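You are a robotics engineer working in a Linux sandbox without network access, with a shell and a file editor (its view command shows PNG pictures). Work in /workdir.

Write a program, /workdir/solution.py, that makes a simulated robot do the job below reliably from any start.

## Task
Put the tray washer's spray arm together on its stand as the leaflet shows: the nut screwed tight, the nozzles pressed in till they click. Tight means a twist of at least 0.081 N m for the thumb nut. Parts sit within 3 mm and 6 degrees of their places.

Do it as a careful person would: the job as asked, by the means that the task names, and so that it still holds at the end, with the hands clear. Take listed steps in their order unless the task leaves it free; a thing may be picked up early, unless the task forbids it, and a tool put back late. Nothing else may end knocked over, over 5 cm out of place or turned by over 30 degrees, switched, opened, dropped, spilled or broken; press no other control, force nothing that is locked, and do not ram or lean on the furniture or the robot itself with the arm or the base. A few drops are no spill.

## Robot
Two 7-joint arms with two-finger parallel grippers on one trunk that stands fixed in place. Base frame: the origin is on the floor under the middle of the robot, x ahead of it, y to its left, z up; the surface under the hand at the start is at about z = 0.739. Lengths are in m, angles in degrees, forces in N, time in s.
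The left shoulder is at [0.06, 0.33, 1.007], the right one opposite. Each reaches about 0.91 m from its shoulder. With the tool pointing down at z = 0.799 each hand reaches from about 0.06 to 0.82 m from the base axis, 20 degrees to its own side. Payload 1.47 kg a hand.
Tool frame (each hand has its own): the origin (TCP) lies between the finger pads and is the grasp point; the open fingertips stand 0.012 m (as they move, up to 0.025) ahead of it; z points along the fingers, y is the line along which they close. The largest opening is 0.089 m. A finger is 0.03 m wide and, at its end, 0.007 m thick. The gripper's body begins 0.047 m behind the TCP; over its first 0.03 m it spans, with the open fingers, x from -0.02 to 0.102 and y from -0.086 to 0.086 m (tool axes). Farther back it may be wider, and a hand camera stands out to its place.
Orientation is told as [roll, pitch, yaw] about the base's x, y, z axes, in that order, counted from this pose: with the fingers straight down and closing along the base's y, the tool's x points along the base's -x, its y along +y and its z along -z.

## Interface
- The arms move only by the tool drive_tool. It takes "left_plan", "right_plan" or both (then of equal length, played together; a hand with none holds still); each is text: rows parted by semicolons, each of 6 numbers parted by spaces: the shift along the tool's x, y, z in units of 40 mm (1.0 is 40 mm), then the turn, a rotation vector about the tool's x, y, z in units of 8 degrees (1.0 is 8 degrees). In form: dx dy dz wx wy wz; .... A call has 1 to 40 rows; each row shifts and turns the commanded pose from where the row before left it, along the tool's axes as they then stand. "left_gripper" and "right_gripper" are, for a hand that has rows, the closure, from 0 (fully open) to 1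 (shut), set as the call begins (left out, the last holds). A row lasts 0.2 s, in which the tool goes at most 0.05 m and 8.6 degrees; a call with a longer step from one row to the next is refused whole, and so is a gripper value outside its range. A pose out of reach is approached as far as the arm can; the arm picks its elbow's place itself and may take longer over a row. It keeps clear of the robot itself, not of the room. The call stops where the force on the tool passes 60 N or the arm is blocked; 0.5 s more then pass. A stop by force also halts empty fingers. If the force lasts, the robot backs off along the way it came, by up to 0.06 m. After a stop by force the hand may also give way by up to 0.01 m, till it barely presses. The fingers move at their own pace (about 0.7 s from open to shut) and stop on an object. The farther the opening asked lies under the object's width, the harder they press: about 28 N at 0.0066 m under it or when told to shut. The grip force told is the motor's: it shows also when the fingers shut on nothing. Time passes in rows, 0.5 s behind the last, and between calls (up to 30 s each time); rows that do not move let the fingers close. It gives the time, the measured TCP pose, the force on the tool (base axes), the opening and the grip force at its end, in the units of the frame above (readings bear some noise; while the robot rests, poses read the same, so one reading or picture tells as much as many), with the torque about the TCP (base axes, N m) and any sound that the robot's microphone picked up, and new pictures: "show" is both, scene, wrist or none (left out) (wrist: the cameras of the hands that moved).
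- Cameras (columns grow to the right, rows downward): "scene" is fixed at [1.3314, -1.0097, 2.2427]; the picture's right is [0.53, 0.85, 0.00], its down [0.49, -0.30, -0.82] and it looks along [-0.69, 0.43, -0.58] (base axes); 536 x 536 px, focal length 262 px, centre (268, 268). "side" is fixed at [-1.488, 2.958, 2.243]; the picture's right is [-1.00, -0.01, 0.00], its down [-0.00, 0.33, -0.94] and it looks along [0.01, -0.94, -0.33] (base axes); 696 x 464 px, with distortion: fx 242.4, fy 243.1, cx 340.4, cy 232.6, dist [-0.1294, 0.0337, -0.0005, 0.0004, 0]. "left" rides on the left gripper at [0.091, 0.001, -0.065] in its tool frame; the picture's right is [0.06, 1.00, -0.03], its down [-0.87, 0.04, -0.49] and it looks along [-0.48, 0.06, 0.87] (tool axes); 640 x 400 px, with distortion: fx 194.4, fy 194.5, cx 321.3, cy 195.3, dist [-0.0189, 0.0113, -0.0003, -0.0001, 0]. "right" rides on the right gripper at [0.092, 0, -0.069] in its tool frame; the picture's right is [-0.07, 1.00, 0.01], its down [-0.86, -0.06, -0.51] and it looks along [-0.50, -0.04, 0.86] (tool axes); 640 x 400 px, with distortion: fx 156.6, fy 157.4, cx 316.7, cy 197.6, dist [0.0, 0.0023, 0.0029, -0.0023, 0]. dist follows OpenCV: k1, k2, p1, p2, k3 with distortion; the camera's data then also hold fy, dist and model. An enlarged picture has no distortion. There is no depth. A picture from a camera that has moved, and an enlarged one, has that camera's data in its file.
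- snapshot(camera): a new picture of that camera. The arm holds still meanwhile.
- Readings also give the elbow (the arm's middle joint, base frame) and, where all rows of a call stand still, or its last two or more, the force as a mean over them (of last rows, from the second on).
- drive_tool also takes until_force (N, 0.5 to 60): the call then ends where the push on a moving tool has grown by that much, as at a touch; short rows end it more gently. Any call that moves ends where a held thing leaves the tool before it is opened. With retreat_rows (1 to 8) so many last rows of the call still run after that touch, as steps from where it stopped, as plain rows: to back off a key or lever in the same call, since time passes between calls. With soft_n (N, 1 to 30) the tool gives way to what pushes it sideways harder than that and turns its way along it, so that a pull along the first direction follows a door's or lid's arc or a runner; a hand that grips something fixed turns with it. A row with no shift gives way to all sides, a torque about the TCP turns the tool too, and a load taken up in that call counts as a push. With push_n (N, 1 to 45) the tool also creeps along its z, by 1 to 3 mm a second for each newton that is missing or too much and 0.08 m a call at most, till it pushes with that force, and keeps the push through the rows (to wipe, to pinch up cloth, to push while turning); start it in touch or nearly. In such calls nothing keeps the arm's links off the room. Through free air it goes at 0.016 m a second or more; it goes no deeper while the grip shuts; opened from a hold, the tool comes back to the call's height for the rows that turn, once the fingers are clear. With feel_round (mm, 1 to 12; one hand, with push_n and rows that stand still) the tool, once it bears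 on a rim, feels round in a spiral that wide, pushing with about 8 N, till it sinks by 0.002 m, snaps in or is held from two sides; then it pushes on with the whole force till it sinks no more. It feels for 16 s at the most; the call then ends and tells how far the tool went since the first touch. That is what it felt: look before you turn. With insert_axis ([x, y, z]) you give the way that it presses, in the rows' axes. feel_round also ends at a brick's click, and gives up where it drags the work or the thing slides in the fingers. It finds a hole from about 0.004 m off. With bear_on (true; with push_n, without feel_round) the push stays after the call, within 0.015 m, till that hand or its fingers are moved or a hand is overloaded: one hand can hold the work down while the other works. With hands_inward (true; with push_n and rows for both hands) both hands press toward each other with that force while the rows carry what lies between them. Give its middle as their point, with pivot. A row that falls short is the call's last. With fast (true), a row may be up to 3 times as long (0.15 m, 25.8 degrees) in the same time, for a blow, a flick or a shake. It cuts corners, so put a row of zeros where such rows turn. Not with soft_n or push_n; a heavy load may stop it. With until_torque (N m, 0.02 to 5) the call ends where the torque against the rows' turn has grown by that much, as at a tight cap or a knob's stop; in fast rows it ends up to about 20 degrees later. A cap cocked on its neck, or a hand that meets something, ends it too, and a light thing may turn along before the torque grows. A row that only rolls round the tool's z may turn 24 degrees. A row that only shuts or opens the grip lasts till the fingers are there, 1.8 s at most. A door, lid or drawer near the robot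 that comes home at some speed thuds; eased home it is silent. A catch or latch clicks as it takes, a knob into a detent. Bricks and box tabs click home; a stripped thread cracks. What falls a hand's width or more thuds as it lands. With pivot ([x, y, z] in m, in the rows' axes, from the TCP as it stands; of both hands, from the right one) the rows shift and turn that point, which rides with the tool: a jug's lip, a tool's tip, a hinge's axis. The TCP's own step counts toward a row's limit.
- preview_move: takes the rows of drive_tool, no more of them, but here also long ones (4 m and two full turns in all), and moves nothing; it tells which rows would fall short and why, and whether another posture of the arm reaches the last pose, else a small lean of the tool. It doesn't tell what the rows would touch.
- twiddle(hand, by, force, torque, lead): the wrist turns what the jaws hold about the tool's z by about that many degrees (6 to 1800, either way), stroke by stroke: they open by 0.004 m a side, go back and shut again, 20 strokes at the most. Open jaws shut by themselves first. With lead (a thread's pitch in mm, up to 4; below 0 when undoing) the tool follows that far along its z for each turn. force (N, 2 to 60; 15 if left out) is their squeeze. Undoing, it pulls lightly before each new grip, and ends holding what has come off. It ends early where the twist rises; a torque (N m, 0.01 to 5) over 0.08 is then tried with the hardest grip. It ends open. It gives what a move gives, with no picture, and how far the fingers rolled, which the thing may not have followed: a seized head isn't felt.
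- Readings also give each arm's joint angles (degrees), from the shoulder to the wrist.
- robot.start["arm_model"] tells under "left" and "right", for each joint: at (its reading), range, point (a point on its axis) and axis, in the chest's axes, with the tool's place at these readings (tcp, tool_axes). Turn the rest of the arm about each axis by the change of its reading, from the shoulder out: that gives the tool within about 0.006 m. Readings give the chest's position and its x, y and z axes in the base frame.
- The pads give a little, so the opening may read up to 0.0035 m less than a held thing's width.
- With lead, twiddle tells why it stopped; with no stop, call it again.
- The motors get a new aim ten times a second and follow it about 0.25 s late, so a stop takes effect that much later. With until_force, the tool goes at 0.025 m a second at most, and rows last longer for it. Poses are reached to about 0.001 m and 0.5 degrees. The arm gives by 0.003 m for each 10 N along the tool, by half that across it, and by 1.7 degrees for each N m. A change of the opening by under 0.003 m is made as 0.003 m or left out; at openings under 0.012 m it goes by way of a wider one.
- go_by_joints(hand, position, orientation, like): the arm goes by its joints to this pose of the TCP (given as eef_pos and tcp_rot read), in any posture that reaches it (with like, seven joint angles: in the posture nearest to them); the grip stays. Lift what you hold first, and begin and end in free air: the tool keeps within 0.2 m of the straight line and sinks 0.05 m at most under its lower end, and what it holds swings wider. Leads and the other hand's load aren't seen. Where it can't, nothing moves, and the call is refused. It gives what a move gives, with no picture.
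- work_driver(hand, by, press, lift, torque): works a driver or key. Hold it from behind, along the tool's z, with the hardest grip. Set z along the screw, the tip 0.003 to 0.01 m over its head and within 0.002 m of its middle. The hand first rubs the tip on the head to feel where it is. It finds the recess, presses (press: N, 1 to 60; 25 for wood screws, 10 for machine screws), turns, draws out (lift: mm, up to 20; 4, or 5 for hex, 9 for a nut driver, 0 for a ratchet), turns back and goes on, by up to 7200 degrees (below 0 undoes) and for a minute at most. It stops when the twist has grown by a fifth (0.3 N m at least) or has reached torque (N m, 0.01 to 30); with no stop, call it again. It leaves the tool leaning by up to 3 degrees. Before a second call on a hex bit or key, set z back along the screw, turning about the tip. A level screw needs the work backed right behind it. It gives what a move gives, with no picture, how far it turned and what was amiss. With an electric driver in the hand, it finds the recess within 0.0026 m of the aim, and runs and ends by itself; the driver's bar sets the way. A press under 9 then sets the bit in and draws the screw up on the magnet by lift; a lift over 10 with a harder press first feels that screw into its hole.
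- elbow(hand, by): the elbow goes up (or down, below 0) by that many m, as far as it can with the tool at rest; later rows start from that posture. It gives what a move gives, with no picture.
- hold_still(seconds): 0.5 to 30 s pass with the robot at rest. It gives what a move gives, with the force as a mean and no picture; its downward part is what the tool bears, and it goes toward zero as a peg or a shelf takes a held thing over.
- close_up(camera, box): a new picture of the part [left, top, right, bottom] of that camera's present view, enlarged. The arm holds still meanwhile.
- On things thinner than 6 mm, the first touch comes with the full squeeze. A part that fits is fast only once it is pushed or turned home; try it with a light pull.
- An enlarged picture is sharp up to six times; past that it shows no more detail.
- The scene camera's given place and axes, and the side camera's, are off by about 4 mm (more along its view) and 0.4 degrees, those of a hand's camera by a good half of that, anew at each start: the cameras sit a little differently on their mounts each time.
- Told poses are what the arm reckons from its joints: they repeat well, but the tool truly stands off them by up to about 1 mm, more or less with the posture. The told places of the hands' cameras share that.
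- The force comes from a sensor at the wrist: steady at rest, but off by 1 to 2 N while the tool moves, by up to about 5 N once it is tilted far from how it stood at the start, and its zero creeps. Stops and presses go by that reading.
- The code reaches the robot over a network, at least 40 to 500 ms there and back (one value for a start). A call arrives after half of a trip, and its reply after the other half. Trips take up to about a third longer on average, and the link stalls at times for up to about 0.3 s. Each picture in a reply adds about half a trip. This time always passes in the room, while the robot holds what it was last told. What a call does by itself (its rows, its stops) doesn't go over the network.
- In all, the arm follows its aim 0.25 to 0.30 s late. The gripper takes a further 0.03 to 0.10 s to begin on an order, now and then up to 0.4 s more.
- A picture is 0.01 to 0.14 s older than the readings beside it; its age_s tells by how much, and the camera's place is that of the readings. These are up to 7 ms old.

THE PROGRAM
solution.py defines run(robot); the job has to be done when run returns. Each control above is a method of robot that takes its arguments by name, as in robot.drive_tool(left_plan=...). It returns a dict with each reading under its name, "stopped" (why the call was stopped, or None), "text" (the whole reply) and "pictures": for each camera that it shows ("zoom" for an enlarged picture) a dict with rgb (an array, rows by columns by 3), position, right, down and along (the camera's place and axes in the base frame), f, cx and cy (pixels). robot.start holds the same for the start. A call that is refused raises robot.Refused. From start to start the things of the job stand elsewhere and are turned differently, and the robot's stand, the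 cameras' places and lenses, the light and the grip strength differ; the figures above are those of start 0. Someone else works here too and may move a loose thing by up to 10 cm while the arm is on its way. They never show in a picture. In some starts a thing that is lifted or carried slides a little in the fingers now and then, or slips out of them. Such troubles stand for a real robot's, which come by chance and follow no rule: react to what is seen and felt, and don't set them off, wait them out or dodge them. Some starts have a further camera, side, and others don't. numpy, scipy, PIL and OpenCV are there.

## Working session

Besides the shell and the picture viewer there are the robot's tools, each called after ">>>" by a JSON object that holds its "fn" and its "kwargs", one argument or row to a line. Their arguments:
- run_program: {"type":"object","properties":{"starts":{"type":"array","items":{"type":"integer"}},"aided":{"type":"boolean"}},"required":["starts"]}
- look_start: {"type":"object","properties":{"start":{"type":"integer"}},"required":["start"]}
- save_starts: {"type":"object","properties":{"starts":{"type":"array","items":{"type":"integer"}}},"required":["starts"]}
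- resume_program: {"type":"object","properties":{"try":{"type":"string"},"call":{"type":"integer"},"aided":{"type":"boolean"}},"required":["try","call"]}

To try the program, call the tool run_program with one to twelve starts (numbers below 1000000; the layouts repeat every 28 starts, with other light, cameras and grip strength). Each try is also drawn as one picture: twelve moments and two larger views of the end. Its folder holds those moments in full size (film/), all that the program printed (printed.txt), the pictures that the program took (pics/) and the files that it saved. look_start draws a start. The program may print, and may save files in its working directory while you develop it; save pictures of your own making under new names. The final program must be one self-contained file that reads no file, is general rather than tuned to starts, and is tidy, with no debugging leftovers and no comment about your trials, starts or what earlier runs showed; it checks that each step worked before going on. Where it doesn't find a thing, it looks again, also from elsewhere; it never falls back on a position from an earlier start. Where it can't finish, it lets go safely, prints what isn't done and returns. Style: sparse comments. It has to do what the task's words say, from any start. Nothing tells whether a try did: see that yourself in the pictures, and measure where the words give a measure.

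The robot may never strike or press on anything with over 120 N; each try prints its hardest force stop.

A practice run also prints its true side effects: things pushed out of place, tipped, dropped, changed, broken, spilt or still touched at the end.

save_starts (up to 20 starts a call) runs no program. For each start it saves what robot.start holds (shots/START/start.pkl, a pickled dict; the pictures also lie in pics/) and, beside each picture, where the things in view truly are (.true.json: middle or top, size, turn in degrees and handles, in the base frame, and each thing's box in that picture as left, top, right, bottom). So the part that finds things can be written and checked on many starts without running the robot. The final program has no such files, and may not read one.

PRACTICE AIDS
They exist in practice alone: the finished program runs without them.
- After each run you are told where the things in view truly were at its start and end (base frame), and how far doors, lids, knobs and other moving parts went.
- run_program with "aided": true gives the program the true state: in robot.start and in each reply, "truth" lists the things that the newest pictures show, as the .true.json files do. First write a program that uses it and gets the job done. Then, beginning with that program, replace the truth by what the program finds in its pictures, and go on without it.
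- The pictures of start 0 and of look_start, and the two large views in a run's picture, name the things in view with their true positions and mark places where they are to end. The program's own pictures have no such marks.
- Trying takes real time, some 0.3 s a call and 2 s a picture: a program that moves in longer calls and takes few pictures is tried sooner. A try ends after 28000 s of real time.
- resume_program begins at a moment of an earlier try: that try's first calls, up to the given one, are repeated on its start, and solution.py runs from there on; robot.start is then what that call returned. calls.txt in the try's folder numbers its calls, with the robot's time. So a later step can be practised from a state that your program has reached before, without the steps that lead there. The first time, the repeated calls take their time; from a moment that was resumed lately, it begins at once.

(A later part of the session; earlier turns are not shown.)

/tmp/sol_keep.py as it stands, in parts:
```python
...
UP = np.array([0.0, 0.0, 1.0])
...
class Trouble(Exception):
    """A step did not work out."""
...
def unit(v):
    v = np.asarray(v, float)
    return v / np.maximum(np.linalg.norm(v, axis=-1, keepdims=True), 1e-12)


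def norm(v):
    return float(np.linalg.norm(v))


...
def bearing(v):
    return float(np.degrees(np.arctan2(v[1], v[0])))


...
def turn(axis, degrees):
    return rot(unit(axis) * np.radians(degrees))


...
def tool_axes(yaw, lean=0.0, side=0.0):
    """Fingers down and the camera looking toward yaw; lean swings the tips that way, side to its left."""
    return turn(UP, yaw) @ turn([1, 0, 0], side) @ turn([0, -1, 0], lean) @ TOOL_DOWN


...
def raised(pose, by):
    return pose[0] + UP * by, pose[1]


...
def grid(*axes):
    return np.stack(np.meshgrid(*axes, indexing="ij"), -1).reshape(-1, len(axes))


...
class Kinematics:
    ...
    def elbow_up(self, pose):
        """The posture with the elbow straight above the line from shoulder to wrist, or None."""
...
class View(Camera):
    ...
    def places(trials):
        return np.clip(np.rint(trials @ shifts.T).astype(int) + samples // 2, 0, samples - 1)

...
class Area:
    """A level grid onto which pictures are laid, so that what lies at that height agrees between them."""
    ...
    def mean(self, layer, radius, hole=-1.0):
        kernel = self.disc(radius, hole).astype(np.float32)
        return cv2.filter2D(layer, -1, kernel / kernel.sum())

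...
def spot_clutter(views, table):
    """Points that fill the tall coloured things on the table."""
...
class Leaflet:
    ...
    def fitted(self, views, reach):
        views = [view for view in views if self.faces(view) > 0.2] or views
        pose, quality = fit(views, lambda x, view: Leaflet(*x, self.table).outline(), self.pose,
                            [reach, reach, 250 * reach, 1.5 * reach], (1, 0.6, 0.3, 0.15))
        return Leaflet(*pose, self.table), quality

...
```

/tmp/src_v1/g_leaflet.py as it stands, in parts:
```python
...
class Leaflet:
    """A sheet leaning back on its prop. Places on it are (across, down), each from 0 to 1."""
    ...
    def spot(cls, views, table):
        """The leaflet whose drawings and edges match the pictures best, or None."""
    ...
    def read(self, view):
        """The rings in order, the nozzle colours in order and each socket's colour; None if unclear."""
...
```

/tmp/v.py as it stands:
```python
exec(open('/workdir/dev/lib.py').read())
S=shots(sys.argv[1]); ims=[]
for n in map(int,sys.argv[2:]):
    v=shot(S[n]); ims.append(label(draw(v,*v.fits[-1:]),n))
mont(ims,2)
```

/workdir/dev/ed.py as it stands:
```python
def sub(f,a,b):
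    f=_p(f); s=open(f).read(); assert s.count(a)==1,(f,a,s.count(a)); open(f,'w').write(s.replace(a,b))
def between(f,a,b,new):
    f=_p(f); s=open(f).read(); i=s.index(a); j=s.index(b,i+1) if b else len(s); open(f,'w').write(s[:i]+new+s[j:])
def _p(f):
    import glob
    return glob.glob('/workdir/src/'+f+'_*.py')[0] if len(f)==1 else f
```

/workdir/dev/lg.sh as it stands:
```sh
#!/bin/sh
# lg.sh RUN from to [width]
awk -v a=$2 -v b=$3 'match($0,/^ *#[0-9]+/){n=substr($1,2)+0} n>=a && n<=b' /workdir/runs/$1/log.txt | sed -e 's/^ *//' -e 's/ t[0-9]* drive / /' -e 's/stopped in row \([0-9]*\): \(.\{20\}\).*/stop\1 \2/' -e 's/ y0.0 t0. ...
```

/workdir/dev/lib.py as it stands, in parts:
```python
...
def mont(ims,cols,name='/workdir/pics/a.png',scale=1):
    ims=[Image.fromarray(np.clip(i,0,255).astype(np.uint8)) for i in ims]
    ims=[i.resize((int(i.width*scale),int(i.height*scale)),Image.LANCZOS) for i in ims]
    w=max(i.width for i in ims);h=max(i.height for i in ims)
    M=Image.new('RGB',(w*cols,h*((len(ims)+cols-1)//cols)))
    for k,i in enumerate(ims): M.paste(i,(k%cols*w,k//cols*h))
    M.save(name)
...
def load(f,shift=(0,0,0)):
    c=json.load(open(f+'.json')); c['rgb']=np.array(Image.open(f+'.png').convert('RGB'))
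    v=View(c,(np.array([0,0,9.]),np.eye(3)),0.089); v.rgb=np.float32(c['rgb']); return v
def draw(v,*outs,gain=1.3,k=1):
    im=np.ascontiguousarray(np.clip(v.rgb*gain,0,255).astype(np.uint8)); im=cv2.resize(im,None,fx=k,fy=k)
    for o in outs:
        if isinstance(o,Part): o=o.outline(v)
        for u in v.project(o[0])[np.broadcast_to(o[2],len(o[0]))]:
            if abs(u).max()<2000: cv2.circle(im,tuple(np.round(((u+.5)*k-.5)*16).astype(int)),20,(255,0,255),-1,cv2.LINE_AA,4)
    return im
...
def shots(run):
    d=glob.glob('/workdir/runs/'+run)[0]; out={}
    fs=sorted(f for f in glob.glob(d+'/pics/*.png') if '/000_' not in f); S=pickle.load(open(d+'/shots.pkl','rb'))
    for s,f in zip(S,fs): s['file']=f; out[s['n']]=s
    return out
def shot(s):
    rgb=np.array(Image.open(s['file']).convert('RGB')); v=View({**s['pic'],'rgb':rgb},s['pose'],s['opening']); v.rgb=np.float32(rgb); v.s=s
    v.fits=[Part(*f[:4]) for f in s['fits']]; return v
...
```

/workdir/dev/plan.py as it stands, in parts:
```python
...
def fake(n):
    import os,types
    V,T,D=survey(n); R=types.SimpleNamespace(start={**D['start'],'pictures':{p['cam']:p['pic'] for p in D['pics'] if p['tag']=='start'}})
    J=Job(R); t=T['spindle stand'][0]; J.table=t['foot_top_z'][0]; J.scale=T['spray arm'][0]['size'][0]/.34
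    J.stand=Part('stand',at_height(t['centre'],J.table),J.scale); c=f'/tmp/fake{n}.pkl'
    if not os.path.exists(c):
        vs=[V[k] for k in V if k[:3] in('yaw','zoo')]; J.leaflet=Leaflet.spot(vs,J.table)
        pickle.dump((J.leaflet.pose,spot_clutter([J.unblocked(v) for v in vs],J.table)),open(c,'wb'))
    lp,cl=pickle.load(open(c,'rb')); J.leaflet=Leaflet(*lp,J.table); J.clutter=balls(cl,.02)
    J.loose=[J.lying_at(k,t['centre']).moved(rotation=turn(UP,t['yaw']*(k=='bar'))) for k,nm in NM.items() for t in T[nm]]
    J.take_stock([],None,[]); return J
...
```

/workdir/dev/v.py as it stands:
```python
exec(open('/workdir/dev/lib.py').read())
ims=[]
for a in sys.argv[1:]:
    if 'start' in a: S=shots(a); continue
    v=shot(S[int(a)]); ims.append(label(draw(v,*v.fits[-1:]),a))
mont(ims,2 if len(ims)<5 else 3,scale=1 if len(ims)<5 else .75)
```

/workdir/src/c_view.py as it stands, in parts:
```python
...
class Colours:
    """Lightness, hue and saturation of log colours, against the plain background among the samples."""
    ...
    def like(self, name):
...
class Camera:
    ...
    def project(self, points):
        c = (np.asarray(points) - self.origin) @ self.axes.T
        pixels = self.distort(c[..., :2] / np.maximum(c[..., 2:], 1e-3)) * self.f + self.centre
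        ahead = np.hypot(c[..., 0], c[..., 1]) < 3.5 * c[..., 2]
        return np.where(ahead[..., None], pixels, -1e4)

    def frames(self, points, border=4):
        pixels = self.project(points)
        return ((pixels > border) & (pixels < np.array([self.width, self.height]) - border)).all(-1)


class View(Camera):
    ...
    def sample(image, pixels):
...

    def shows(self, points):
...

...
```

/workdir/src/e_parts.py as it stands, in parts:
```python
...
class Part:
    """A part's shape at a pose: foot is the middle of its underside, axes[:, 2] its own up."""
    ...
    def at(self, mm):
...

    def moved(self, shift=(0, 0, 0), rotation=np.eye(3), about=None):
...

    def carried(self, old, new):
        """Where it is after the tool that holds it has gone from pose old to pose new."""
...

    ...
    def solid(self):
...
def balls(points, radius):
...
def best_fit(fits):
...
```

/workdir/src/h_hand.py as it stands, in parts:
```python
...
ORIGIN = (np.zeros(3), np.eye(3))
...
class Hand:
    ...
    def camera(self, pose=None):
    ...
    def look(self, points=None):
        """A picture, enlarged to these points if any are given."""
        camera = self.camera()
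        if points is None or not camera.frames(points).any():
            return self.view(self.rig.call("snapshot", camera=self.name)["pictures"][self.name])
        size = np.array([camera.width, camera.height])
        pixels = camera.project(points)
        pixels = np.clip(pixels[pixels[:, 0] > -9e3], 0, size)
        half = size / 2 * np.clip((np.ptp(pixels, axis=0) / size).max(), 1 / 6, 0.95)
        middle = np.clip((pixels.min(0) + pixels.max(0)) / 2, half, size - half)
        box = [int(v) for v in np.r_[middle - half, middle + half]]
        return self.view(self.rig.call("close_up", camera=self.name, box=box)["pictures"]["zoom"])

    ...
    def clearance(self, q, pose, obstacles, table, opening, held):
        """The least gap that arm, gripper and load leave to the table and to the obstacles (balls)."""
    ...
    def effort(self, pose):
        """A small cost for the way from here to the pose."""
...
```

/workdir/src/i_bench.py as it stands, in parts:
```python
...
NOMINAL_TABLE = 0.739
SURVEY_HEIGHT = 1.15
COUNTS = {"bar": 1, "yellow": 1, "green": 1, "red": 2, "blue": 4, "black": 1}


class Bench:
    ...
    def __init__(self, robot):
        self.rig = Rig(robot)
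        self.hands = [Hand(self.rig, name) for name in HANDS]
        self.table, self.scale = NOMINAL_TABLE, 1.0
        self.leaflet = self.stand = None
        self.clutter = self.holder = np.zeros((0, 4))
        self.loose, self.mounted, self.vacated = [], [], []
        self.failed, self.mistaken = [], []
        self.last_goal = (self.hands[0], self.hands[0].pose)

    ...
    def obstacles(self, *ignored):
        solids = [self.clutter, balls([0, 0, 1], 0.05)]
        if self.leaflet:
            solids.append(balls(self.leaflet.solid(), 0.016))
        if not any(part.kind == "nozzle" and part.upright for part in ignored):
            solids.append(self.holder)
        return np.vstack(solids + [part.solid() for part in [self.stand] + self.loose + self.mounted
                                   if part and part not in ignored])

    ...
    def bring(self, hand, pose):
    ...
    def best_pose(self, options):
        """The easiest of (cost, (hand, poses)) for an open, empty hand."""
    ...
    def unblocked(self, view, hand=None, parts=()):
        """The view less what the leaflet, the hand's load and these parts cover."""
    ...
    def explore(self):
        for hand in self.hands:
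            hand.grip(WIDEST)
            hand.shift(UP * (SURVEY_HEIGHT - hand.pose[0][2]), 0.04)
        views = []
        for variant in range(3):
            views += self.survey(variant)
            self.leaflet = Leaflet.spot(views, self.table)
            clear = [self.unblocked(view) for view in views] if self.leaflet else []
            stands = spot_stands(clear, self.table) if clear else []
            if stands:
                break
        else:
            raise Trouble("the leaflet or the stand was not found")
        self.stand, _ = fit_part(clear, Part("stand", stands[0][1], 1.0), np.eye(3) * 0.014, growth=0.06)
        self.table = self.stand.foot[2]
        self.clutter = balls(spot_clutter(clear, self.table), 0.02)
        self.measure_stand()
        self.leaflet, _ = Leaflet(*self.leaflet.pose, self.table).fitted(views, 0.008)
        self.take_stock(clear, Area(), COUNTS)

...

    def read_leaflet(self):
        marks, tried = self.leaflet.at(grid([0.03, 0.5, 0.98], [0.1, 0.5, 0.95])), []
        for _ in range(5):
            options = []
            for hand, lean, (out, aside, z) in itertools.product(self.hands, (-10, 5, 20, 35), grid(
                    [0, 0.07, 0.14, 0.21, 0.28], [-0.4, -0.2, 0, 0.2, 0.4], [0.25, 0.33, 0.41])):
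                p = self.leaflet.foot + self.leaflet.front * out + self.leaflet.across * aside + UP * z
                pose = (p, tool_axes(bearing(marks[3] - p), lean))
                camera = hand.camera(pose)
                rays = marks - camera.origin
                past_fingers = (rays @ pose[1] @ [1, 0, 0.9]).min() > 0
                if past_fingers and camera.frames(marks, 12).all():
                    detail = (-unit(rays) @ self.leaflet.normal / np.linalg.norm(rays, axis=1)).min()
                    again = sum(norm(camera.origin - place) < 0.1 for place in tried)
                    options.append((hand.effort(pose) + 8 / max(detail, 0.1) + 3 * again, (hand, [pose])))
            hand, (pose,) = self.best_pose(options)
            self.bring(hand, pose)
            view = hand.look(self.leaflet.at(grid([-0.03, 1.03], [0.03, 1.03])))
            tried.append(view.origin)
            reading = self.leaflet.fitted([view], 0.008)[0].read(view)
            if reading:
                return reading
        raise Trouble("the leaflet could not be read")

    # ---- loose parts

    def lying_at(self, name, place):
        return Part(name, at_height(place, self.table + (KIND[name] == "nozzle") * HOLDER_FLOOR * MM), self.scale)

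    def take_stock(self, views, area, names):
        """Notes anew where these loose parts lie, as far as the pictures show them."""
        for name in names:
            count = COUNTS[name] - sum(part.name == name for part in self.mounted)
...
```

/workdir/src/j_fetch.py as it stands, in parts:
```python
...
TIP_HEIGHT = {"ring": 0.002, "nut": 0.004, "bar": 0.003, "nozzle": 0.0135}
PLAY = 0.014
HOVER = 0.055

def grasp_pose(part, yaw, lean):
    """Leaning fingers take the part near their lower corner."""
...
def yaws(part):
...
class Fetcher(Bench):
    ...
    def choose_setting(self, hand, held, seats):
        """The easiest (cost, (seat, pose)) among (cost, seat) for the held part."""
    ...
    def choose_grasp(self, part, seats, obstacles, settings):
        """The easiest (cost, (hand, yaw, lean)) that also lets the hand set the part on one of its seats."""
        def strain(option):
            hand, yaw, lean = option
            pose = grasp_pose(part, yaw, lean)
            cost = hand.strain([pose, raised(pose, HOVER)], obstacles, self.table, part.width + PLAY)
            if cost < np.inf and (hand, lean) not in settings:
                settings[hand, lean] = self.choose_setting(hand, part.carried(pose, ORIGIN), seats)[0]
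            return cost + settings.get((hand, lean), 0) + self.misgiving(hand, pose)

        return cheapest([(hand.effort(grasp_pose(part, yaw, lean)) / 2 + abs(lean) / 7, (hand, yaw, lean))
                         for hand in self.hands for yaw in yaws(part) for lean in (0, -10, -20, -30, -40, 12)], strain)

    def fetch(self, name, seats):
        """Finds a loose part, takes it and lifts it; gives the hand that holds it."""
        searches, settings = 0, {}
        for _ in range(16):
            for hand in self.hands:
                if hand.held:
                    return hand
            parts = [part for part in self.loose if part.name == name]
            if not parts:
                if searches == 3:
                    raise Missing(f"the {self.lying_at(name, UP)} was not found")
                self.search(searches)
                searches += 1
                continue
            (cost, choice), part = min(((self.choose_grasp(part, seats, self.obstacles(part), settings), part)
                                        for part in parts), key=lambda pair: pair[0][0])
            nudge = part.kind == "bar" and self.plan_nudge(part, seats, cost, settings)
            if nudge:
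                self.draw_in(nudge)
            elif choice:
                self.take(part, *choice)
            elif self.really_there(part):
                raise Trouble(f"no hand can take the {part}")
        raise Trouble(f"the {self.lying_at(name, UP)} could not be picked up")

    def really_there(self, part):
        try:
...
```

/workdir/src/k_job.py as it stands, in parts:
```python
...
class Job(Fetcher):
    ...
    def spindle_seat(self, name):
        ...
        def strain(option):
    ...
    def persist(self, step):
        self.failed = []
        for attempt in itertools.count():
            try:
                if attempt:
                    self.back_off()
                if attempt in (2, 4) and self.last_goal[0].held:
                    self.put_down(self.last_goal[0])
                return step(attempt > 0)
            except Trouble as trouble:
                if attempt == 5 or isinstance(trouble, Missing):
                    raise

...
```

```bash
cd /workdir && cat src/g_leaflet.py | head -50; cat >> dev/lib.py <<'EOF'
def rebuild(run):
    S=shots(run); t=open(f'/workdir/runs/{run}/log.txt').read().split('= survey')[0]; ns=[int(n) for n in re.findall(r'#(\d+) (?:snap|close)',t)]
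    vs=[shot(S[n]) for n in ns if S[n]['opening']>.08]
    class R: start=pickle.load(open('/workdir/shots/0/start.pkl','rb'))
    J=Job(R); last=S[max(S)]; f=[f for n in sorted(S)[:14] for f in S[n]['fits']][-1]; J.stand=Part(*f[:4]); J.table=J.stand.foot[2]; J.scale=J.stand.scale
    J.leaflet=Leaflet.spot(vs,J.table); clear=[J.unblocked(v) for v in vs]; J.clutter=balls(spot_clutter(clear,J.table),.02); J.take_stock(clear,Area(),COUNTS); J.views=vs
    return J
EOF
cat > /tmp/t.py <<'EOF'
exec(open('/workdir/dev/lib.py').read())
ims=[]
for run in ('033_start17','033_start12','033_start0'):
    J=rebuild(run); print(J.leaflet.pose,len(J.clutter))
    v=J.views[3]; P=J.obstacles()[:,:3]; ims.append(draw(v,(P,0,True)))
    if '17' in run: continue
    if '12' in run:
        for n in ('yellow','bar'): J.mounted.append(J.spindle_seat(n).moved(rotation=turn(UP,90))); J.loose=[p for p in J.loose if p.name!=n]
    p=[q for q in J.loose if q.name=='black'][0]; seats=[(0,J.spindle_seat('black'))]; print(p.foot)
    for h in J.hands:
        for l in (0,-10,-20,-30,-40,12):
            g=min(h.strain([grasp_pose(p,y,l),raised(grasp_pose(p,y,l),HOVER)],J.obstacles(p),J.table,p.width+PLAY) for y in yaws(p))
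            print(h.name[0],l,'%.1f %.1f'%(g,J.choose_setting(h,p.carried(grasp_pose(p,0,l),ORIGIN),seats)[0]),end=' | ')
    print()
mont(ims,3,scale=.75)
EOF
python3 /tmp/t.py
```

```text
# ---------------------------------------------------------------- the leaflet

class Leaflet:
    """A sheet leaning back on its prop. Places on it are (across, down), each from 0 to 1."""

    DISCS = [(0.14, 0.308, 0.096, 0.072), (0.262, 0.88, 0.106, 0.076), (0.742, 0.845, 0.08, 0.111)]
    INK = {0.31: (0.08, 0.2), 0.78: (0.742,), 0.91: (0.2, 0.32, 0.742)}
    PAPER = {0.31: (0.265, 0.52, 0.71), 0.55: (0.8, 0.92), 0.78: (0.47, 0.6, 0.9), 0.91: (0.08, 0.44, 0.6, 0.9)}

    def __init__(self, x, y, facing, width, table):
        self.pose, self.table = (x, y, facing, width), table
        self.foot, self.front = np.array([x, y, table]), heading(facing)
        self.across = heading(facing + 90) * width
        self.up = (UP * 0.866 - self.front * 0.5) * 0.722 * width
        self.normal = unit(np.cross(self.across, self.up))
        self.corners = self.at([[0, 0], [1, 0], [1, 1], [0, 1]])
        self.heel = self.at([[0, 1], [1, 1]]) - self.front * 0.46 * width

    def at(self, places):
        places = np.asarray(places, float)
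        return self.foot + (places[..., :1] - 0.5) * self.across + (1 - places[..., 1:]) * self.up

    def solid(self):
        sheet = self.at(grid(np.linspace(0, 1, 29), np.linspace(0, 1, 21)))
        back = sheet + np.outer((sheet[:, 2] - self.table) / self.up[2] - 1, self.corners[3] - self.heel[0])
        ends = np.r_[:21, -21:0]
        return np.vstack([sheet, back[::2]] + [sheet[ends] + (back - sheet)[ends] * t for t in np.arange(1, 8) / 8])

    def outline(self):
        edges = [lines(list(zip(self.corners, np.roll(self.corners, 1, 0))), 12)]
        ring, along = (a[:, :2] for a in circle(1, 0, 32))
        for u, v, *radii in self.DISCS:
            points = self.at((u, v) + ring * radii)
            edges.append((points, unit(self.at((u, v) + (ring + along) * radii) - points)))
        return tuple(np.vstack(a) for a in zip(*edges)) + (True,)

    def fitted(self, views, reach):
        views = [view for view in views if self.faces(view) > 0.2] or views
        pose, quality = fit(views, lambda x, view: Leaflet(*x, self.table).outline(), self.pose,
                            [reach, reach, 250 * reach, 1.5 * reach], (1, 0.6, 0.3, 0.15))
        return Leaflet(*pose, self.table), quality

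    def faces(self, camera):
        return float(unit(camera.origin - self.at([0.5, 0.6])) @ self.normal)

    @classmethod
    def spot(cls, views, table):
        """The leaflet whose drawings and edges match the pictures best, or None."""
(np.float64(0.5413697974934037), np.float64(-0.02022572727552581), np.float64(357.35279477363724), np.float64(0.4175045368895288)) 384
(np.float64(0.5178782542006761), np.float64(-0.07652914960867468), np.float64(13.341032930982278), np.float64(0.44249306418295625)) 565
[ 0.578  -0.272   0.7477]
l 0 inf 0.2 | l -10 inf 0.2 | l -20 inf 0.2 | l -30 inf 0.3 | l -40 inf 0.7 | l 12 inf 0.2 | r 0 inf 0.2 | r -10 inf 0.2 | r -20 inf 0.2 | r -30 inf 0.2 | r -40 inf 0.6 | r 12 inf 0.2 | 
(np.float64(0.8670607863113229), np.float64(0.020897719013260634), np.float64(179.15883066974274), np.float64(0.45589471110955665)) 561
[0.878  0.373  0.7402]
l 0 inf 1.0 | l -10 inf 0.4 | l -20 inf 0.3 | l -30 inf 0.4 | l -40 inf 1.2 | l 12 inf 0.2 | r 0 inf inf | r -10 inf inf | r -20 inf 0.5 | r -30 inf 0.4 | r -40 inf 1.3 | r 12 inf inf | 
```

View /workdir/pics/a.png

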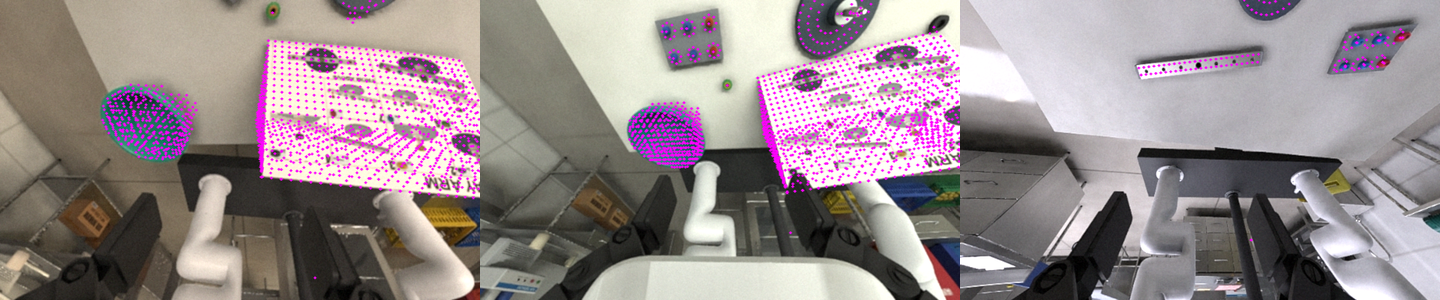

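```bash
cd /workdir && cat > /tmp/t.py <<'EOF'
exec(open('/workdir/dev/lib.py').read())
for run,hi in (('033_start12',1),('033_start0',0)):
    J=rebuild(run); p=[q for q in J.loose if q.name=='black'][0]; h=J.hands[hi]
    for l in (0,-10,-20,-30,-40,-50,-60,12,25):
        r=[]
        for y in yaws(p):
            P=[grasp_pose(p,y,l),raised(grasp_pose(p,y,l),HOVER)]; Q=[h.arm.elbow_up(x) for x in P]
            if all(q is not None for q in Q): r.append((min(h.clearance(q,x,J.obstacles(p),J.table,p.width+PLAY,None) for q,x in zip(Q,P)),y,np.degrees(Q[0][3]),min(h.clearance(q,x,J.clutter,J.table-1,p.width+PLAY,None) for q,x in zip(Q,P))))
        print(l,len(r),np.round(max(r),3) if r else '')
J=rebuild('033_start17'); self=J
marks=self.leaflet.at(grid([0.03, 0.5, 0.98], [0.1, 0.5, 0.95])); res=[]
for hand, lean, (out, aside, z) in itertools.product(self.hands, (-40,-25,-10, 5, 20, 35), grid([0, 0.07, 0.14, 0.21, 0.28], [-0.4, -0.2, 0, 0.2, 0.4], [0.25, 0.33, 0.41,.49])):
    p = self.leaflet.foot + self.leaflet.front * out + self.leaflet.across * aside + UP * z
    pose = (p, tool_axes(bearing(marks[3] - p), lean)); camera = hand.camera(pose); rays = marks - camera.origin
    res.append(((rays @ pose[1] @ [1, 0, 0.9]).min() > 0,camera.frames(marks, 12).all(),hand.arm.elbow_up(pose) is not None))
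import collections; print(collections.Counter(res)); S=shots('033_start17'); print([(s['hand'],s['pic']['f']) for s in S.values()][1::6])
EOF
python3 /tmp/t.py
```

```text
0 23 [ -0.012 210.    116.626   0.126]
-10 22 [ -0.016 345.    105.857   0.115]
-20 20 [ -0.016 345.     93.482   0.158]
-30 18 [-0.012 30.    78.904  0.172]
-40 16 [-0.012 30.    58.7    0.156]
-50 13 [-0.013 45.    45.859  0.134]
-60 10 [ -0.016 315.     41.582   0.051]
12 24 [ -0.012 210.    103.73    0.169]
25 22 [ -0.012 210.     87.023   0.171]
0 0 
-10 0 
-20 0 
-30 4 [ -0.02  210.     39.102  -0.02 ]
-40 6 [ -0.001 210.     56.39   -0.001]
-50 5 [  0.022 210.     61.54    0.022]
-60 2 [  0.015 225.     54.315   0.025]
12 0 
25 0 
Counter({(np.False_, np.True_, False): 462, (np.False_, np.False_, True): 256, (np.False_, np.False_, False): 202, (np.True_, np.True_, False): 134, (np.False_, np.True_, True): 112, (np.True_, np.False_, False): 30, (np.True_, np.False_, True): 3, (np.True_, np.True_, True): 1})
[('left', 239.5), ('right', 188.4), ('left', 473.4)]
```

```bash
cd /workdir && cat > /tmp/t.py <<'EOF'
exec(open('/workdir/dev/lib.py').read())
ims=[]
for run,hi,k,n in (('033_start12',1,5,91),('033_start0',0,1,40)):
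    J=rebuild(run); p=[q for q in J.loose if q.name=='black'][0]; O=J.obstacles(p); d=np.linalg.norm(O[:,:3]-p.middle,axis=1); print(J.stand.name,J.leaflet.corners,O[np.argsort(d)[:3]],np.sort(d)[:3])
    ims+=[draw(J.views[k],(O[d<.15,:3],0,True)),draw(shot(shots(run)[n]),(O[d<.15,:3],0,True))]
mont(ims,2)
EOF
python3 /tmp/t.py
```

```text
stand [[ 0.4135 -0.3287  1.0243]
 [ 0.3114  0.1019  1.0243]
 [ 0.4668  0.1387  0.7477]
 [ 0.5689 -0.2918  0.7477]] [[ 0.5653 -0.2764  0.7477  0.016 ]
 [ 0.5616 -0.2611  0.7477  0.016 ]
 [ 0.5689 -0.2918  0.7477  0.016 ]] [0.0146 0.0204 0.0225]
stand [[ 1.035   0.2464  1.0253]
 [ 1.0283 -0.2094  1.0253]
 [ 0.8637 -0.207   0.7402]
 [ 0.8704  0.2488  0.7402]] [[0.93   0.4    0.7602 0.02  ]
 [0.93   0.4    0.7852 0.02  ]
 [0.93   0.42   0.7602 0.02  ]] [0.0604 0.0708 0.0716]
```

View /workdir/pics/a.png

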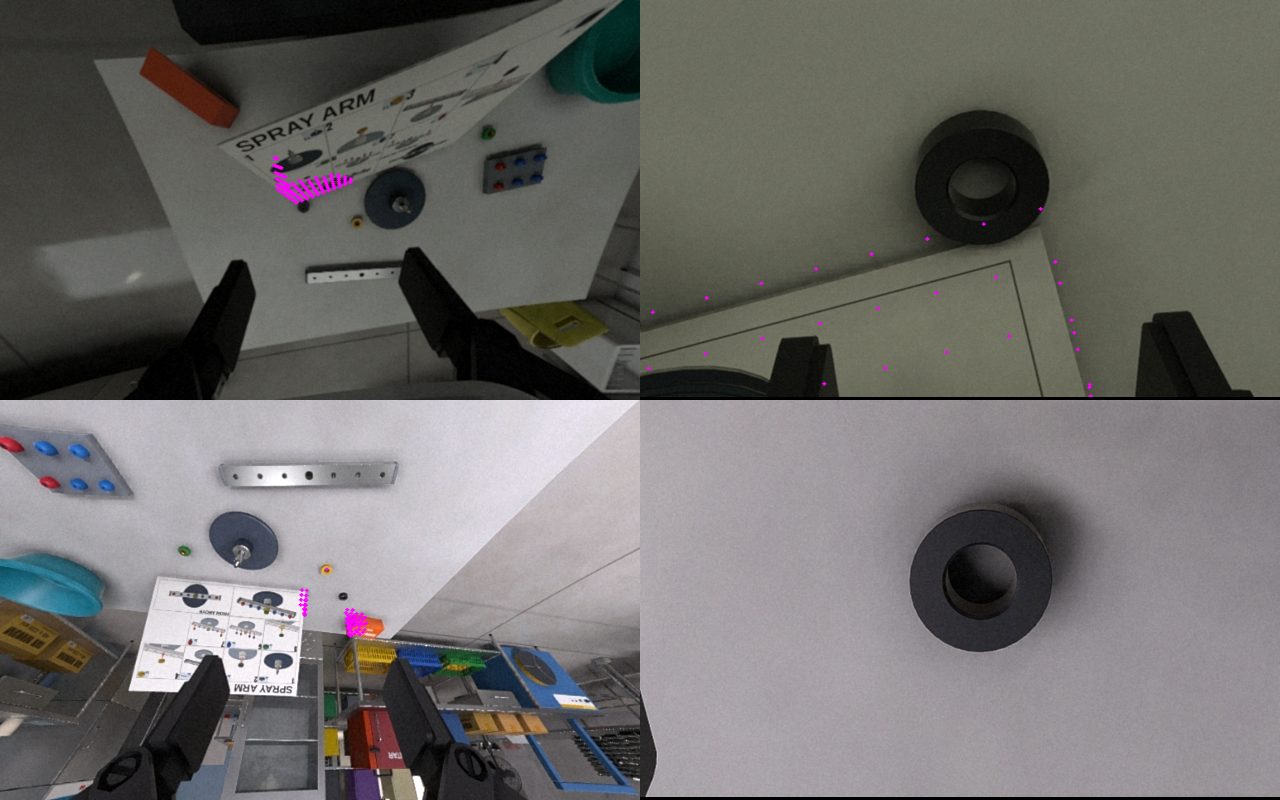

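```bash
cd /workdir && tail -36 src/g_leaflet.py; python3 dev/v.py 033_start12 35 033_start14 35 033_start4 35 2>&1 | tail -1; grep -h -A3 '> read_leaflet' runs/033*/log.txt | grep '> travel' | tr -d '\n'; grep -h -B1 '= read_leaflet' runs/033*/log.txt | grep -v '^--' | tr -d '\n' | sed 's/= read_leaflet//g; s/(blue, red), (red, blue, blue, blue, blue, red)/std/g; s/close_up//g'
```

```text
        """The leaflet whose drawings and edges match the pictures best, or None."""
        area, guesses = Area(cell=0.006), []
        for width in (0.385, 0.415, 0.445):
            rows = {v: table + (1 - v) * 0.625 * width for v in cls.PAPER}
            light = {v: area.blend(views, z, lambda view: ramp(view.colours.light, -0.6, 0.2) - 0.5)
                     for v, z in rows.items()}
            for facing in range(0, 360, 4):
                sheet = cls(0, 0, facing, width, 0)
                ink, paper = (np.mean([area.shifted(light[v], sheet.at([u, v])) for v in marks for u in marks[v]], 0)
                              for marks in (cls.INK, cls.PAPER))
                best = np.unravel_index((paper - ink).argmax(), ink.shape)
                guesses.append((float((paper - ink)[best]), *area.points[best][:2], facing, width))
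        fits = [cls(*guess[1:], table).fitted(views, 0.014) for guess in sorted(guesses)[-5:]]
        leaflet, quality = max(fits, key=lambda found: found[1])
        return leaflet if quality > 0.3 else None

    def read(self, view):
        """The rings in order, the nozzle colours in order and each socket's colour; None if unclear."""
        paper = self.at(grid(np.linspace(0.03, 0.97, 30), np.linspace(0.12, 0.97, 20)))
        paper = view.sample(view.tone, view.project(paper))[view.shows(paper)]
        if len(paper) < 400:
            return None

        def vote(names, places):
            patch = grid(np.linspace(-0.016, 0.016, 15), np.linspace(-0.025, 0.025, 17))
            points = self.at(np.asarray(places)[:, None] + patch)
            colours = Colours(view.sample(view.tone, view.project(points)), paper)
            shares = [float((colours.like(name) * view.shows(points)).mean()) for name in names]
            return names[int(np.argmax(shares))] if max(shares) > 2.5 * min(shares) + 0.02 else None

        rings = [vote(("yellow", "black"), [(u, 0.248), (u + 0.095, 0.136)]) for u in (0.38, 0.86)]
        order = [vote(("red", "blue"), [(u, 0.424)]) for u in (0.477, 0.717)]
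        sockets = [vote(("red", "blue"), [(0.263 + 0.0553 * k, 0.772 + 0.0134 * k), (0.742 + 0.0453 * k, 0.845)])
                   for k in (-3, -2, -1, 1, 2, 3)]
        clear = None not in rings + order + sockets and rings[0] != rings[1] and order[0] != order[1]
        return (rings, order, sockets) if clear else None
KeyError: 35
 > travel left ([520 550 1120] y-155 l0) > travel right ([658.1 23 1149.3] y-1 l35) > travel right ([525.1 -113.7 1147.6] y-177 l5) > travel right ([517.6 -76.6 1159.1] y-167 l5) > travel right ([482.8 -43 1064.4] y-171 l20) > travel left ([520 550 1120] y-155 l0) > travel right ([565.4 94.3 1157.5] y-10 l35) > travel right ([724.1 -128.2 1070.2] y-4 l35) > travel right ([478.8 -52.4 1073.8] y-170 l20) > travel right ([520 -550 1120] y155 l0) > travel left ([504.4 71.2 1157.1] y174 l5) > travel left ([634.3 0.4 1144.9] y1 l35) > travel right ([431.6 0 1064.7] y179 l35) > travel left ([504.6 70.3 1077.8] y169 l20) #36  r ((black, yellow), std)  #35  r ((yellow, black), std)  #35  r ((yellow, black), std)  #35  r ((yellow, black), std)  #35  r ((black, yellow), std)  #35  r ((black, yellow), std)  #35  r ((yellow, black), std)  #36  l ((yellow, black), std)  #35  l ((yellow, black), std)  #35  r ((yellow, black), std)  #35  l ((yellow, black), std) 
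```

```bash
cd /workdir && python3 - <<'EOF'
exec(open('dev/ed.py').read())
between('g','    def read(self, view)','        rings = [vote','''    def shares(self, view, names, places):
        """How much of each colour the picture shows around these places."""
        paper = self.at(grid(np.linspace(0.03, 0.97, 30), np.linspace(0.12, 0.97, 20)))
        paper = view.sample(view.tone, view.project(paper))[view.shows(paper)]
        if len(paper) < 200:
            return np.zeros(len(names))
        patch = grid(np.linspace(-0.016, 0.016, 15), np.linspace(-0.025, 0.025, 17))
        points = self.at(np.asarray(places)[:, None] + patch)
        colours = Colours(view.sample(view.tone, view.project(points)), paper)
        return np.array([(colours.like(name) * view.shows(points)).mean() for name in names])

    @staticmethod
    def read(sightings):
        """The rings in order, the nozzle colours in order and each socket's colour; None if unclear."""
        def vote(names, places):
            shares = sum(leaflet.shares(view, names, places) for leaflet, view in sightings)
            return names[shares.argmax()] if shares.max() > 2.5 * shares.min() + 0.02 else None

''')
sub('g','''    INK = {''','''    TELLING = [(0.36, 0.11), (0.97, 0.11), (0.36, 0.27), (0.88, 0.27), (0.6, 0.42), (0.08, 0.76), (0.5, 0.87), (0.9, 0.87)]
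    INK = {''')
between('g','    def solid(self)','    def outline','''    def solid(self, depth):
        """Points that lie this deep under the faces of the sheet and its prop."""
        edge = depth / norm(self.across)
        sheet = self.at(grid(np.linspace(edge, 1 - edge, 29), np.linspace(0, 1, 21)))
        back = sheet + np.outer((sheet[:, 2] - self.table) / self.up[2] - 1, self.corners[3] - self.heel[0])
        sheet, back, ends = sheet - self.normal * depth, back - UP * depth, np.r_[:21, -21:0]
        return np.vstack([sheet, back[::2]] + [sheet[ends] + (back - sheet)[ends] * t for t in np.arange(1, 8) / 8])

''')
sub('g','''        leaflet, quality = max(fits, key=lambda found: found[1])
''','''        leaflet, quality = best_fit(fits)
''')
between('i','    def read_leaflet(self)','    # ---- loose parts','''    def read_leaflet(self):
        marks, sightings = self.leaflet.at(Leaflet.TELLING), []
        for _ in range(5):
            options = []
            for hand, lean, (out, aside, z) in itertools.product(self.hands, range(-15, 46, 10), grid(
                    np.arange(-0.05, 0.3, 0.05), [-0.4, -0.2, 0, 0.2, 0.4], [0.24, 0.3, 0.36, 0.42])):
                p = self.leaflet.foot + self.leaflet.front * out + self.leaflet.across * aside + UP * z
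                pose = (p, tool_axes(bearing(self.leaflet.at([0.6, 0]) - p), lean))
                camera = hand.camera(pose)
                rays = marks - camera.origin
                hidden = ~camera.frames(marks, 8) | (rays @ pose[1] @ [1, 0, 0.9] < 0)
                detail = (-unit(rays) @ self.leaflet.normal / np.linalg.norm(rays, axis=1)).min()
                again = sum(norm(camera.origin - view.origin) < 0.1 for _, view in sightings)
                options.append((hand.effort(pose) + 8 / max(detail, 0.1) + 6 * hidden.sum() + 4 * again, (hand, [pose])))
            hand, (pose,) = self.best_pose(options)
            self.bring(hand, pose)
            view = hand.look(self.leaflet.at(grid([-0.03, 1.03], [0.03, 1.03])))
            sightings.append((self.leaflet.fitted([view], 0.008)[0], view))
            reading = Leaflet.read(sightings) or Leaflet.read(sightings[-1:])
            if reading:
                return reading
        raise Trouble("the leaflet could not be read")

''')
sub('i','''        solids = [self.clutter, balls([0, 0, 1], 0.05)]
        if self.leaflet:
            solids.append(balls(self.leaflet.solid(), 0.016))
''','''        solids = [balls(self.clutter, 0.004 + self.berth), balls([0, 0, 1], 0.05)]
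        if self.leaflet:
            solids.append(balls(self.leaflet.solid(0.011), 0.011 + self.berth))
''')
sub('i','''        self.clutter = self.holder = np.zeros((0, 4))
''','''        self.clutter, self.holder, self.berth = [], balls([], 0), BERTH
''')
sub('i','self.clutter = balls(spot_clutter(clear, self.table), 0.02)','self.clutter = spot_clutter(clear, self.table)')
sub('i','SURVEY_HEIGHT = 1.15\n','SURVEY_HEIGHT = 1.15\nBERTH = 0.015\n')
sub('j','''            elif self.really_there(part):
                raise Trouble(f"no hand can take the {part}")
''','''            elif self.really_there(part):
                if self.berth < 0.001:
                    raise Trouble(f"no hand can take the {part}")
                self.berth, settings = self.berth - BERTH / 3, {}
''')
sub('j','for lean in (0, -10, -20, -30, -40, 12)], strain)','for lean in GRASP_LEANS], strain)')
sub('j','PLAY = 0.014\n','GRASP_LEANS = (0, -10, -20, -30, -40, -50, 12, 24)\nPLAY = 0.014\n')
sub('k','''        self.failed = []
        for attempt''','''        self.failed, self.berth = [], BERTH
        for attempt''')
sub('dev/lib.py','J.clutter=balls(spot_clutter(clear,J.table),.02)','J.clutter=spot_clutter(clear,J.table)')
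sub('dev/plan.py','J.clutter=balls(cl,.02)','J.clutter=cl')
EOF
cat > /tmp/t.py <<'EOF'
exec(open('/workdir/dev/lib.py').read())
for run in ('033_start12','033_start0'):
    J=rebuild(run); p=[q for q in J.loose if q.name=='black'][0]; seats=[(0,J.spindle_seat('black'))]
    if '12' in run: J.loose.remove(p); p=J.lying_at('black',(.5827,-.2756)); J.loose.append(p)
    for J.berth in (.015,.01,.005,0):
        c=J.choose_grasp(p,seats,J.obstacles(p),{}); print(c[0],c[1] and c[1][1:])
for run in sorted(glob.glob('/workdir/runs/033*')):
    run=run.split('/')[-1]; J=rebuild(run)
    for h,v in zip(J.hands,J.views[::5]): h.mount=Camera({**v.s['pic'],'rgb':v.rgb}).carried(v.pose,ORIGIN)
    bp=J.best_pose
    def b(o):
        r=bp(o); print(run,[round(c,1) for c,x in o if x is r],r[1][0][0],'%.1fs'%(time.time()-t0)); raise Trouble
    J.best_pose=b; t0=time.time()
    with suppress(Trouble): J.read_leaflet()
EOF
python3 /tmp/t.py; dev/lg.sh 033_start4 226 342 120 | grep -v 'over\|go_by\|travel' | awk '/^#[0-9]+ [lr]  p/{k++; if(k%3) next} {print}' | head -90
```

```text
inf None
inf None
3.5541164836338015 (np.float64(180.0), 0)
2.3533500756208734 (np.float64(180.0), 0)
12.242035971538542 (np.float64(225.0), -50)
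11.551232829053955 (np.float64(210.0), -40)
10.415871152004321 (np.float64(210.0), -40)
9.600509474954688 (np.float64(210.0), -40)
033_start0 [np.float64(5.2)] [0.6671 0.0238 1.1002] 0.3s
033_start10 [np.float64(5.0)] [ 0.5251 -0.1136  1.0374] 0.3s
033_start12 [np.float64(7.1)] [0.4975 0.0096 1.1077] 0.3s
033_start14 [np.float64(5.0)] [ 0.4827 -0.0429  1.0346] 0.3s
033_start17 [np.float64(7.8)] [0.4953 0.0655 1.1045] 0.3s
033_start27 [np.float64(5.2)] [ 0.7266 -0.0257  1.0472] 0.3s
033_start3 [np.float64(4.2)] [ 0.8149 -0.1348  1.039 ] 0.3s
033_start34 [np.float64(5.1)] [ 0.4789 -0.0524  1.0434] 0.3s
033_start4 [np.float64(6.8)] [0.5133 0.1576 1.1067] 0.3s
033_start44 [np.float64(4.8)] [ 0.7599 -0.0166  1.0369] 0.2s
033_start7 [np.float64(5.0)] [ 0.4316 -0.0008  1.0332] 0.2s
033_start8 [np.float64(6.0)] [0.5046 0.0699 1.1069] 0.3s
#228 l  p[610.7 -33.7 844.4] r[-0 0 -140] F[-2.9 -4.3 9.7] w18.0 T-0.04 
#231 l  p[611.5 -32.9 846.8] r[0 0 -140] F[-2.4 -2.3 0.4] w17.7 T0.0 
= press 0.0172 
#232 l gripper=0.644 p[612.9 -31.7 846.5] r[-0 0 -140] F[-0.3 -0.3 0.2] w31.2 T0.0 
= insert left 
> push_home blue -47.7
> plan_push <blue [615.9 -31.1 822.6] y40.1 t0.0> -47.7
> plan_touch left [0.6159 -0.0311 0.8357] . .
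= plan_touch (0.0192, ([615.9 -31.1 860.7] y-140 l0)) 
> plan_touch right [0.6159 -0.0311 0.8357] . .
= plan_touch (0.302, ([615.9 -31.1 860.7] y-155 l0)) 
= plan_push (left, ([615.9 -31.1 860.7] y-140 l0), None) 
#234 l gripper=0.663 p[612.8 -32.6 896.7] r[-0 0 -140] F[-0.6 -0.4 0.1] w31.2 T0.0 
> sight_nozzle left <blue [615.9 -31.1 822.6] y40.1 t0.0>
#236 close_up l
fit <blue [609.2 -35.1 826.6] y40.1 t0.0 err[-1.8 -1.1 -2.4] tt38> q0.33 
fit <blue [609.2 -35.2 826.6] y40.1 t0.0 err[-1.8 -1.2 -2.4] tt38> q0.33 
= sight_nozzle <blue [609.2 -35.1 826.6] y40.1 t0.0 err[-1.8 -1.1 -2.4] tt38> 
#237 l gripper=1 p[616.5 -31.3 900.3] r[-0 0 -140] F[-0.5 -0.3 0] w0.0 T0.0 
> press left [0.6092 -0.0351 0.8397] 52
#239 l until_force=5 p[609.2 -35.9 864] r[0 -0 -140] F[-0.4 -0.1 1.5] w0.0 T0.0 stop6 the force on the too
#240 l  p[608.1 -35.7 863.7] r[0 0 -140] F[-0.8 -0.9 3.9] w0.0 T0.0 
#243 l  p[608.8 -36.4 862] r[1 -0 -140] F[-2.1 -0.7 12.7] w0.0 T0.02 
#246 l  p[608.4 -36.3 861.6] r[0 0 -139] F[-2.5 -1.2 21.9] w0.0 T-0.01 
#249 l  p[608.7 -37.3 861.6] r[0 -0 -140] F[-1.7 -2.3 24.9] w0.0 T0.0 
#252 l  p[606.2 -35.4 862] r[-0 -0 -140] F[-1.3 -2.4 11.9] w0.0 T0.0 
#255 l  p[607.1 -35.8 864.1] r[0 -0 -140] F[-0.7 -0.5 1.2] w0.0 T0.0 
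= press 0.00811 
#258 l gripper=0.663 p[606.7 -35.5 906.3] r[0 -0 -140] F[-0.6 -0.3 0.2] w30.0 T0.0 
= push_home left 
!! press_in Trouble('a blue nozzle did not click')
> back_off 
> press_in blue -47.7 True
> find_bar 
> go_and_look [0.6528 -0.0001 0.8441]
#259 l gripper=0.494 p[606.7 -35.5 906.3] r[0 -0 -140] F[-0.6 -0.5 0.1] w44.7 T0.0 
= go_and_look left 
> aim_at_spindle left <bar [652.8 -0.1 810.1] y40.1 t0.0 err[-0.2 -0.1 -0.9] tt0>
#261 close_up l
fit <stand [653.2 0.3 795.6] err[0.2 0.3 -0.4] tt0> q0.71 
fit <stand [653.2 0.3 795.5] err[0.2 0.3 -0.5] tt0> q0.73 
fit <stand [653.2 0.3 795.5] err[0.2 0.3 -0.5] tt0> q0.73 
= aim_at_spindle <bar [653.2 0.3 810] y40.1 t0.0 err[0.2 0.3 -1] tt0> 
> sight_bar left <bar [653.2 0.3 810] y40.1 t0.0 err[0.2 0.3 -1] tt0>
#262 close_up l
fit <bar [653.1 0.3 810] y39.4 t0.0 err[0.1 0.3 -1] tt0> q0.77 
= sight_bar <bar [653.1 0.3 810] y39.4 t0.0 err[0.1 0.3 -1] tt0> 
= find_bar left 
> go_and_look [0.616 -0.0302 0.8357]
= go_and_look left 
> sight_nozzle left <blue [616 -30.2 822.6] y39.4 t0.0 err[5 3.8 -6.4] tt48>
#264 close_up l
fit <blue [608.2 -36.6 826.6] y39.4 t0.0 err[-2.8 -2.6 -2.4] tt48> q0.29 
fit <blue [608 -36.5 826.6] y39.4 t0.0 err[-3 -2.5 -2.4] tt48> q0.29 
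> insert blue -47.7
> fetch blue ((0, <blue [616 -30.2 822.6] y39.4 t0.0 err[5 3.8 -6.4] tt48>))
> take <blue [746 250 766.8] err[2 0 -1.2] tt0> left 240 0
#265 l gripper=0.638 p[615.8 -30.4 920.3] r[0 0 -180] F[-0.6 -0.2 0] w32.1 T0.0 
> confirm left <blue [746 250 766.8] err[2 0 -1.2] tt0>
#268 close_up l
fit <blue [743.9 250.5 766.8] err[-0.1 0.5 -1.2] tt0> q0.59 
fit <blue [743.9 250.5 766.8] err[-0.1 0.5 -1.2] tt0> q0.59 
= confirm <blue [743.9 250.5 766.8] err[-0.1 0.5 -1.2] tt0> 
> close_on left <blue [743.9 250.5 766.8] err[-0.1 0.5 -1.2] tt0> ([743.9 250.5 792.1] y-120 l0)
#269 l  p[743.9 251.5 822.1] r[0 -0 -120] F[-0.6 -0.2 0.2] w32.1 T0.01 
#271 l until_force=6 p[743.4 250 791.9] r[-0 0 -120] F[-0.8 -0.3 0] w32.1 T0.0 
#272 l gripper=1 p[743.4 250 792.2] r[-0 0 -120] F[-0.8 -0.5 0.2] w18.0 T0.0 
= fetch left 
> present left ((0, <blue [616 -30.2 822.6] y39.4 t0.0 err[5 3.8 -6.4] tt48>)) .
> check_grip left
#274 close_up l
fit <blue [743.9 250.9 822.5] y60.0 t0.0 err[-0.1 0.9 -0.5] tt0> q0.59 
fit <blue [744 251 822.7] y60.0 t0.2 err[-0 1 -0.3] tt0> q0.57 
> aim_at_socket left <blue [616 -30.2 822.6] y39.4 t0.0 err[5 3.8 -6.4] tt48>
#278 close_up l
fit <bar [652.3 -1.8 810.1] y39.1 t0.0 err[-0.7 -1.8 -0.9] tt0> q0.28 
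fit <bar [651.7 -2 811] y39.3 t0.2 err[-1.3 -2 -0] tt0> q0.31 
= aim_at_socket <blue [614.4 -32.4 823.6] y39.1 t0.0 err[3.4 1.6 -5.4] tt48> 
> check_grip left
#279 close_up l
fit <blue [616.7 -30.3 856.2] y-140.5 t0.1 err[0.7 0.7 -0.8] tt0> q0.62 
fit <blue [616.7 -30.3 856.2] y-140.5 t0.2 err[0.7 0.7 -0.8] tt0> q0.60 
#280 l  p[617.9 -31.8 870.7] r[-0 -0 40] F[1.4 1.2 8.7] w17.7 T0.0 
#283 l  p[614.8 -32.5 866.4] r[-0 0 39] F[4.1 1.3 22.9] w17.7 T0.0 
= present (<blue [616 -30.2 822.6] y39.4 t0.0 err[5 3.8 -6.4] tt48>, ([614.4 -31.9 849.3] y39 l-0)) 
> press left [0.6148 -0.0331 0.8276] 21
#284 l until_force=5 p[615.8 -32 861.6] r[0 0 40] F[-0.7 -0.2 2.2] w17.7 T0.01 stop4 the force on the too
#287 l  p[615.8 -32.4 861] r[-0 0 39] F[1.8 1.4 10.3] w17.7 T0.0 
#290 l  p[616.3 -32.7 860.4] r[-0 0 39] F[2.5 2.1 20.1] w17.7 T0.0 
#293 l  p[608.4 -34.1 843.3] r[1 1 39] F[-2.5 -2 9.5] w17.7 T-0.05 
```

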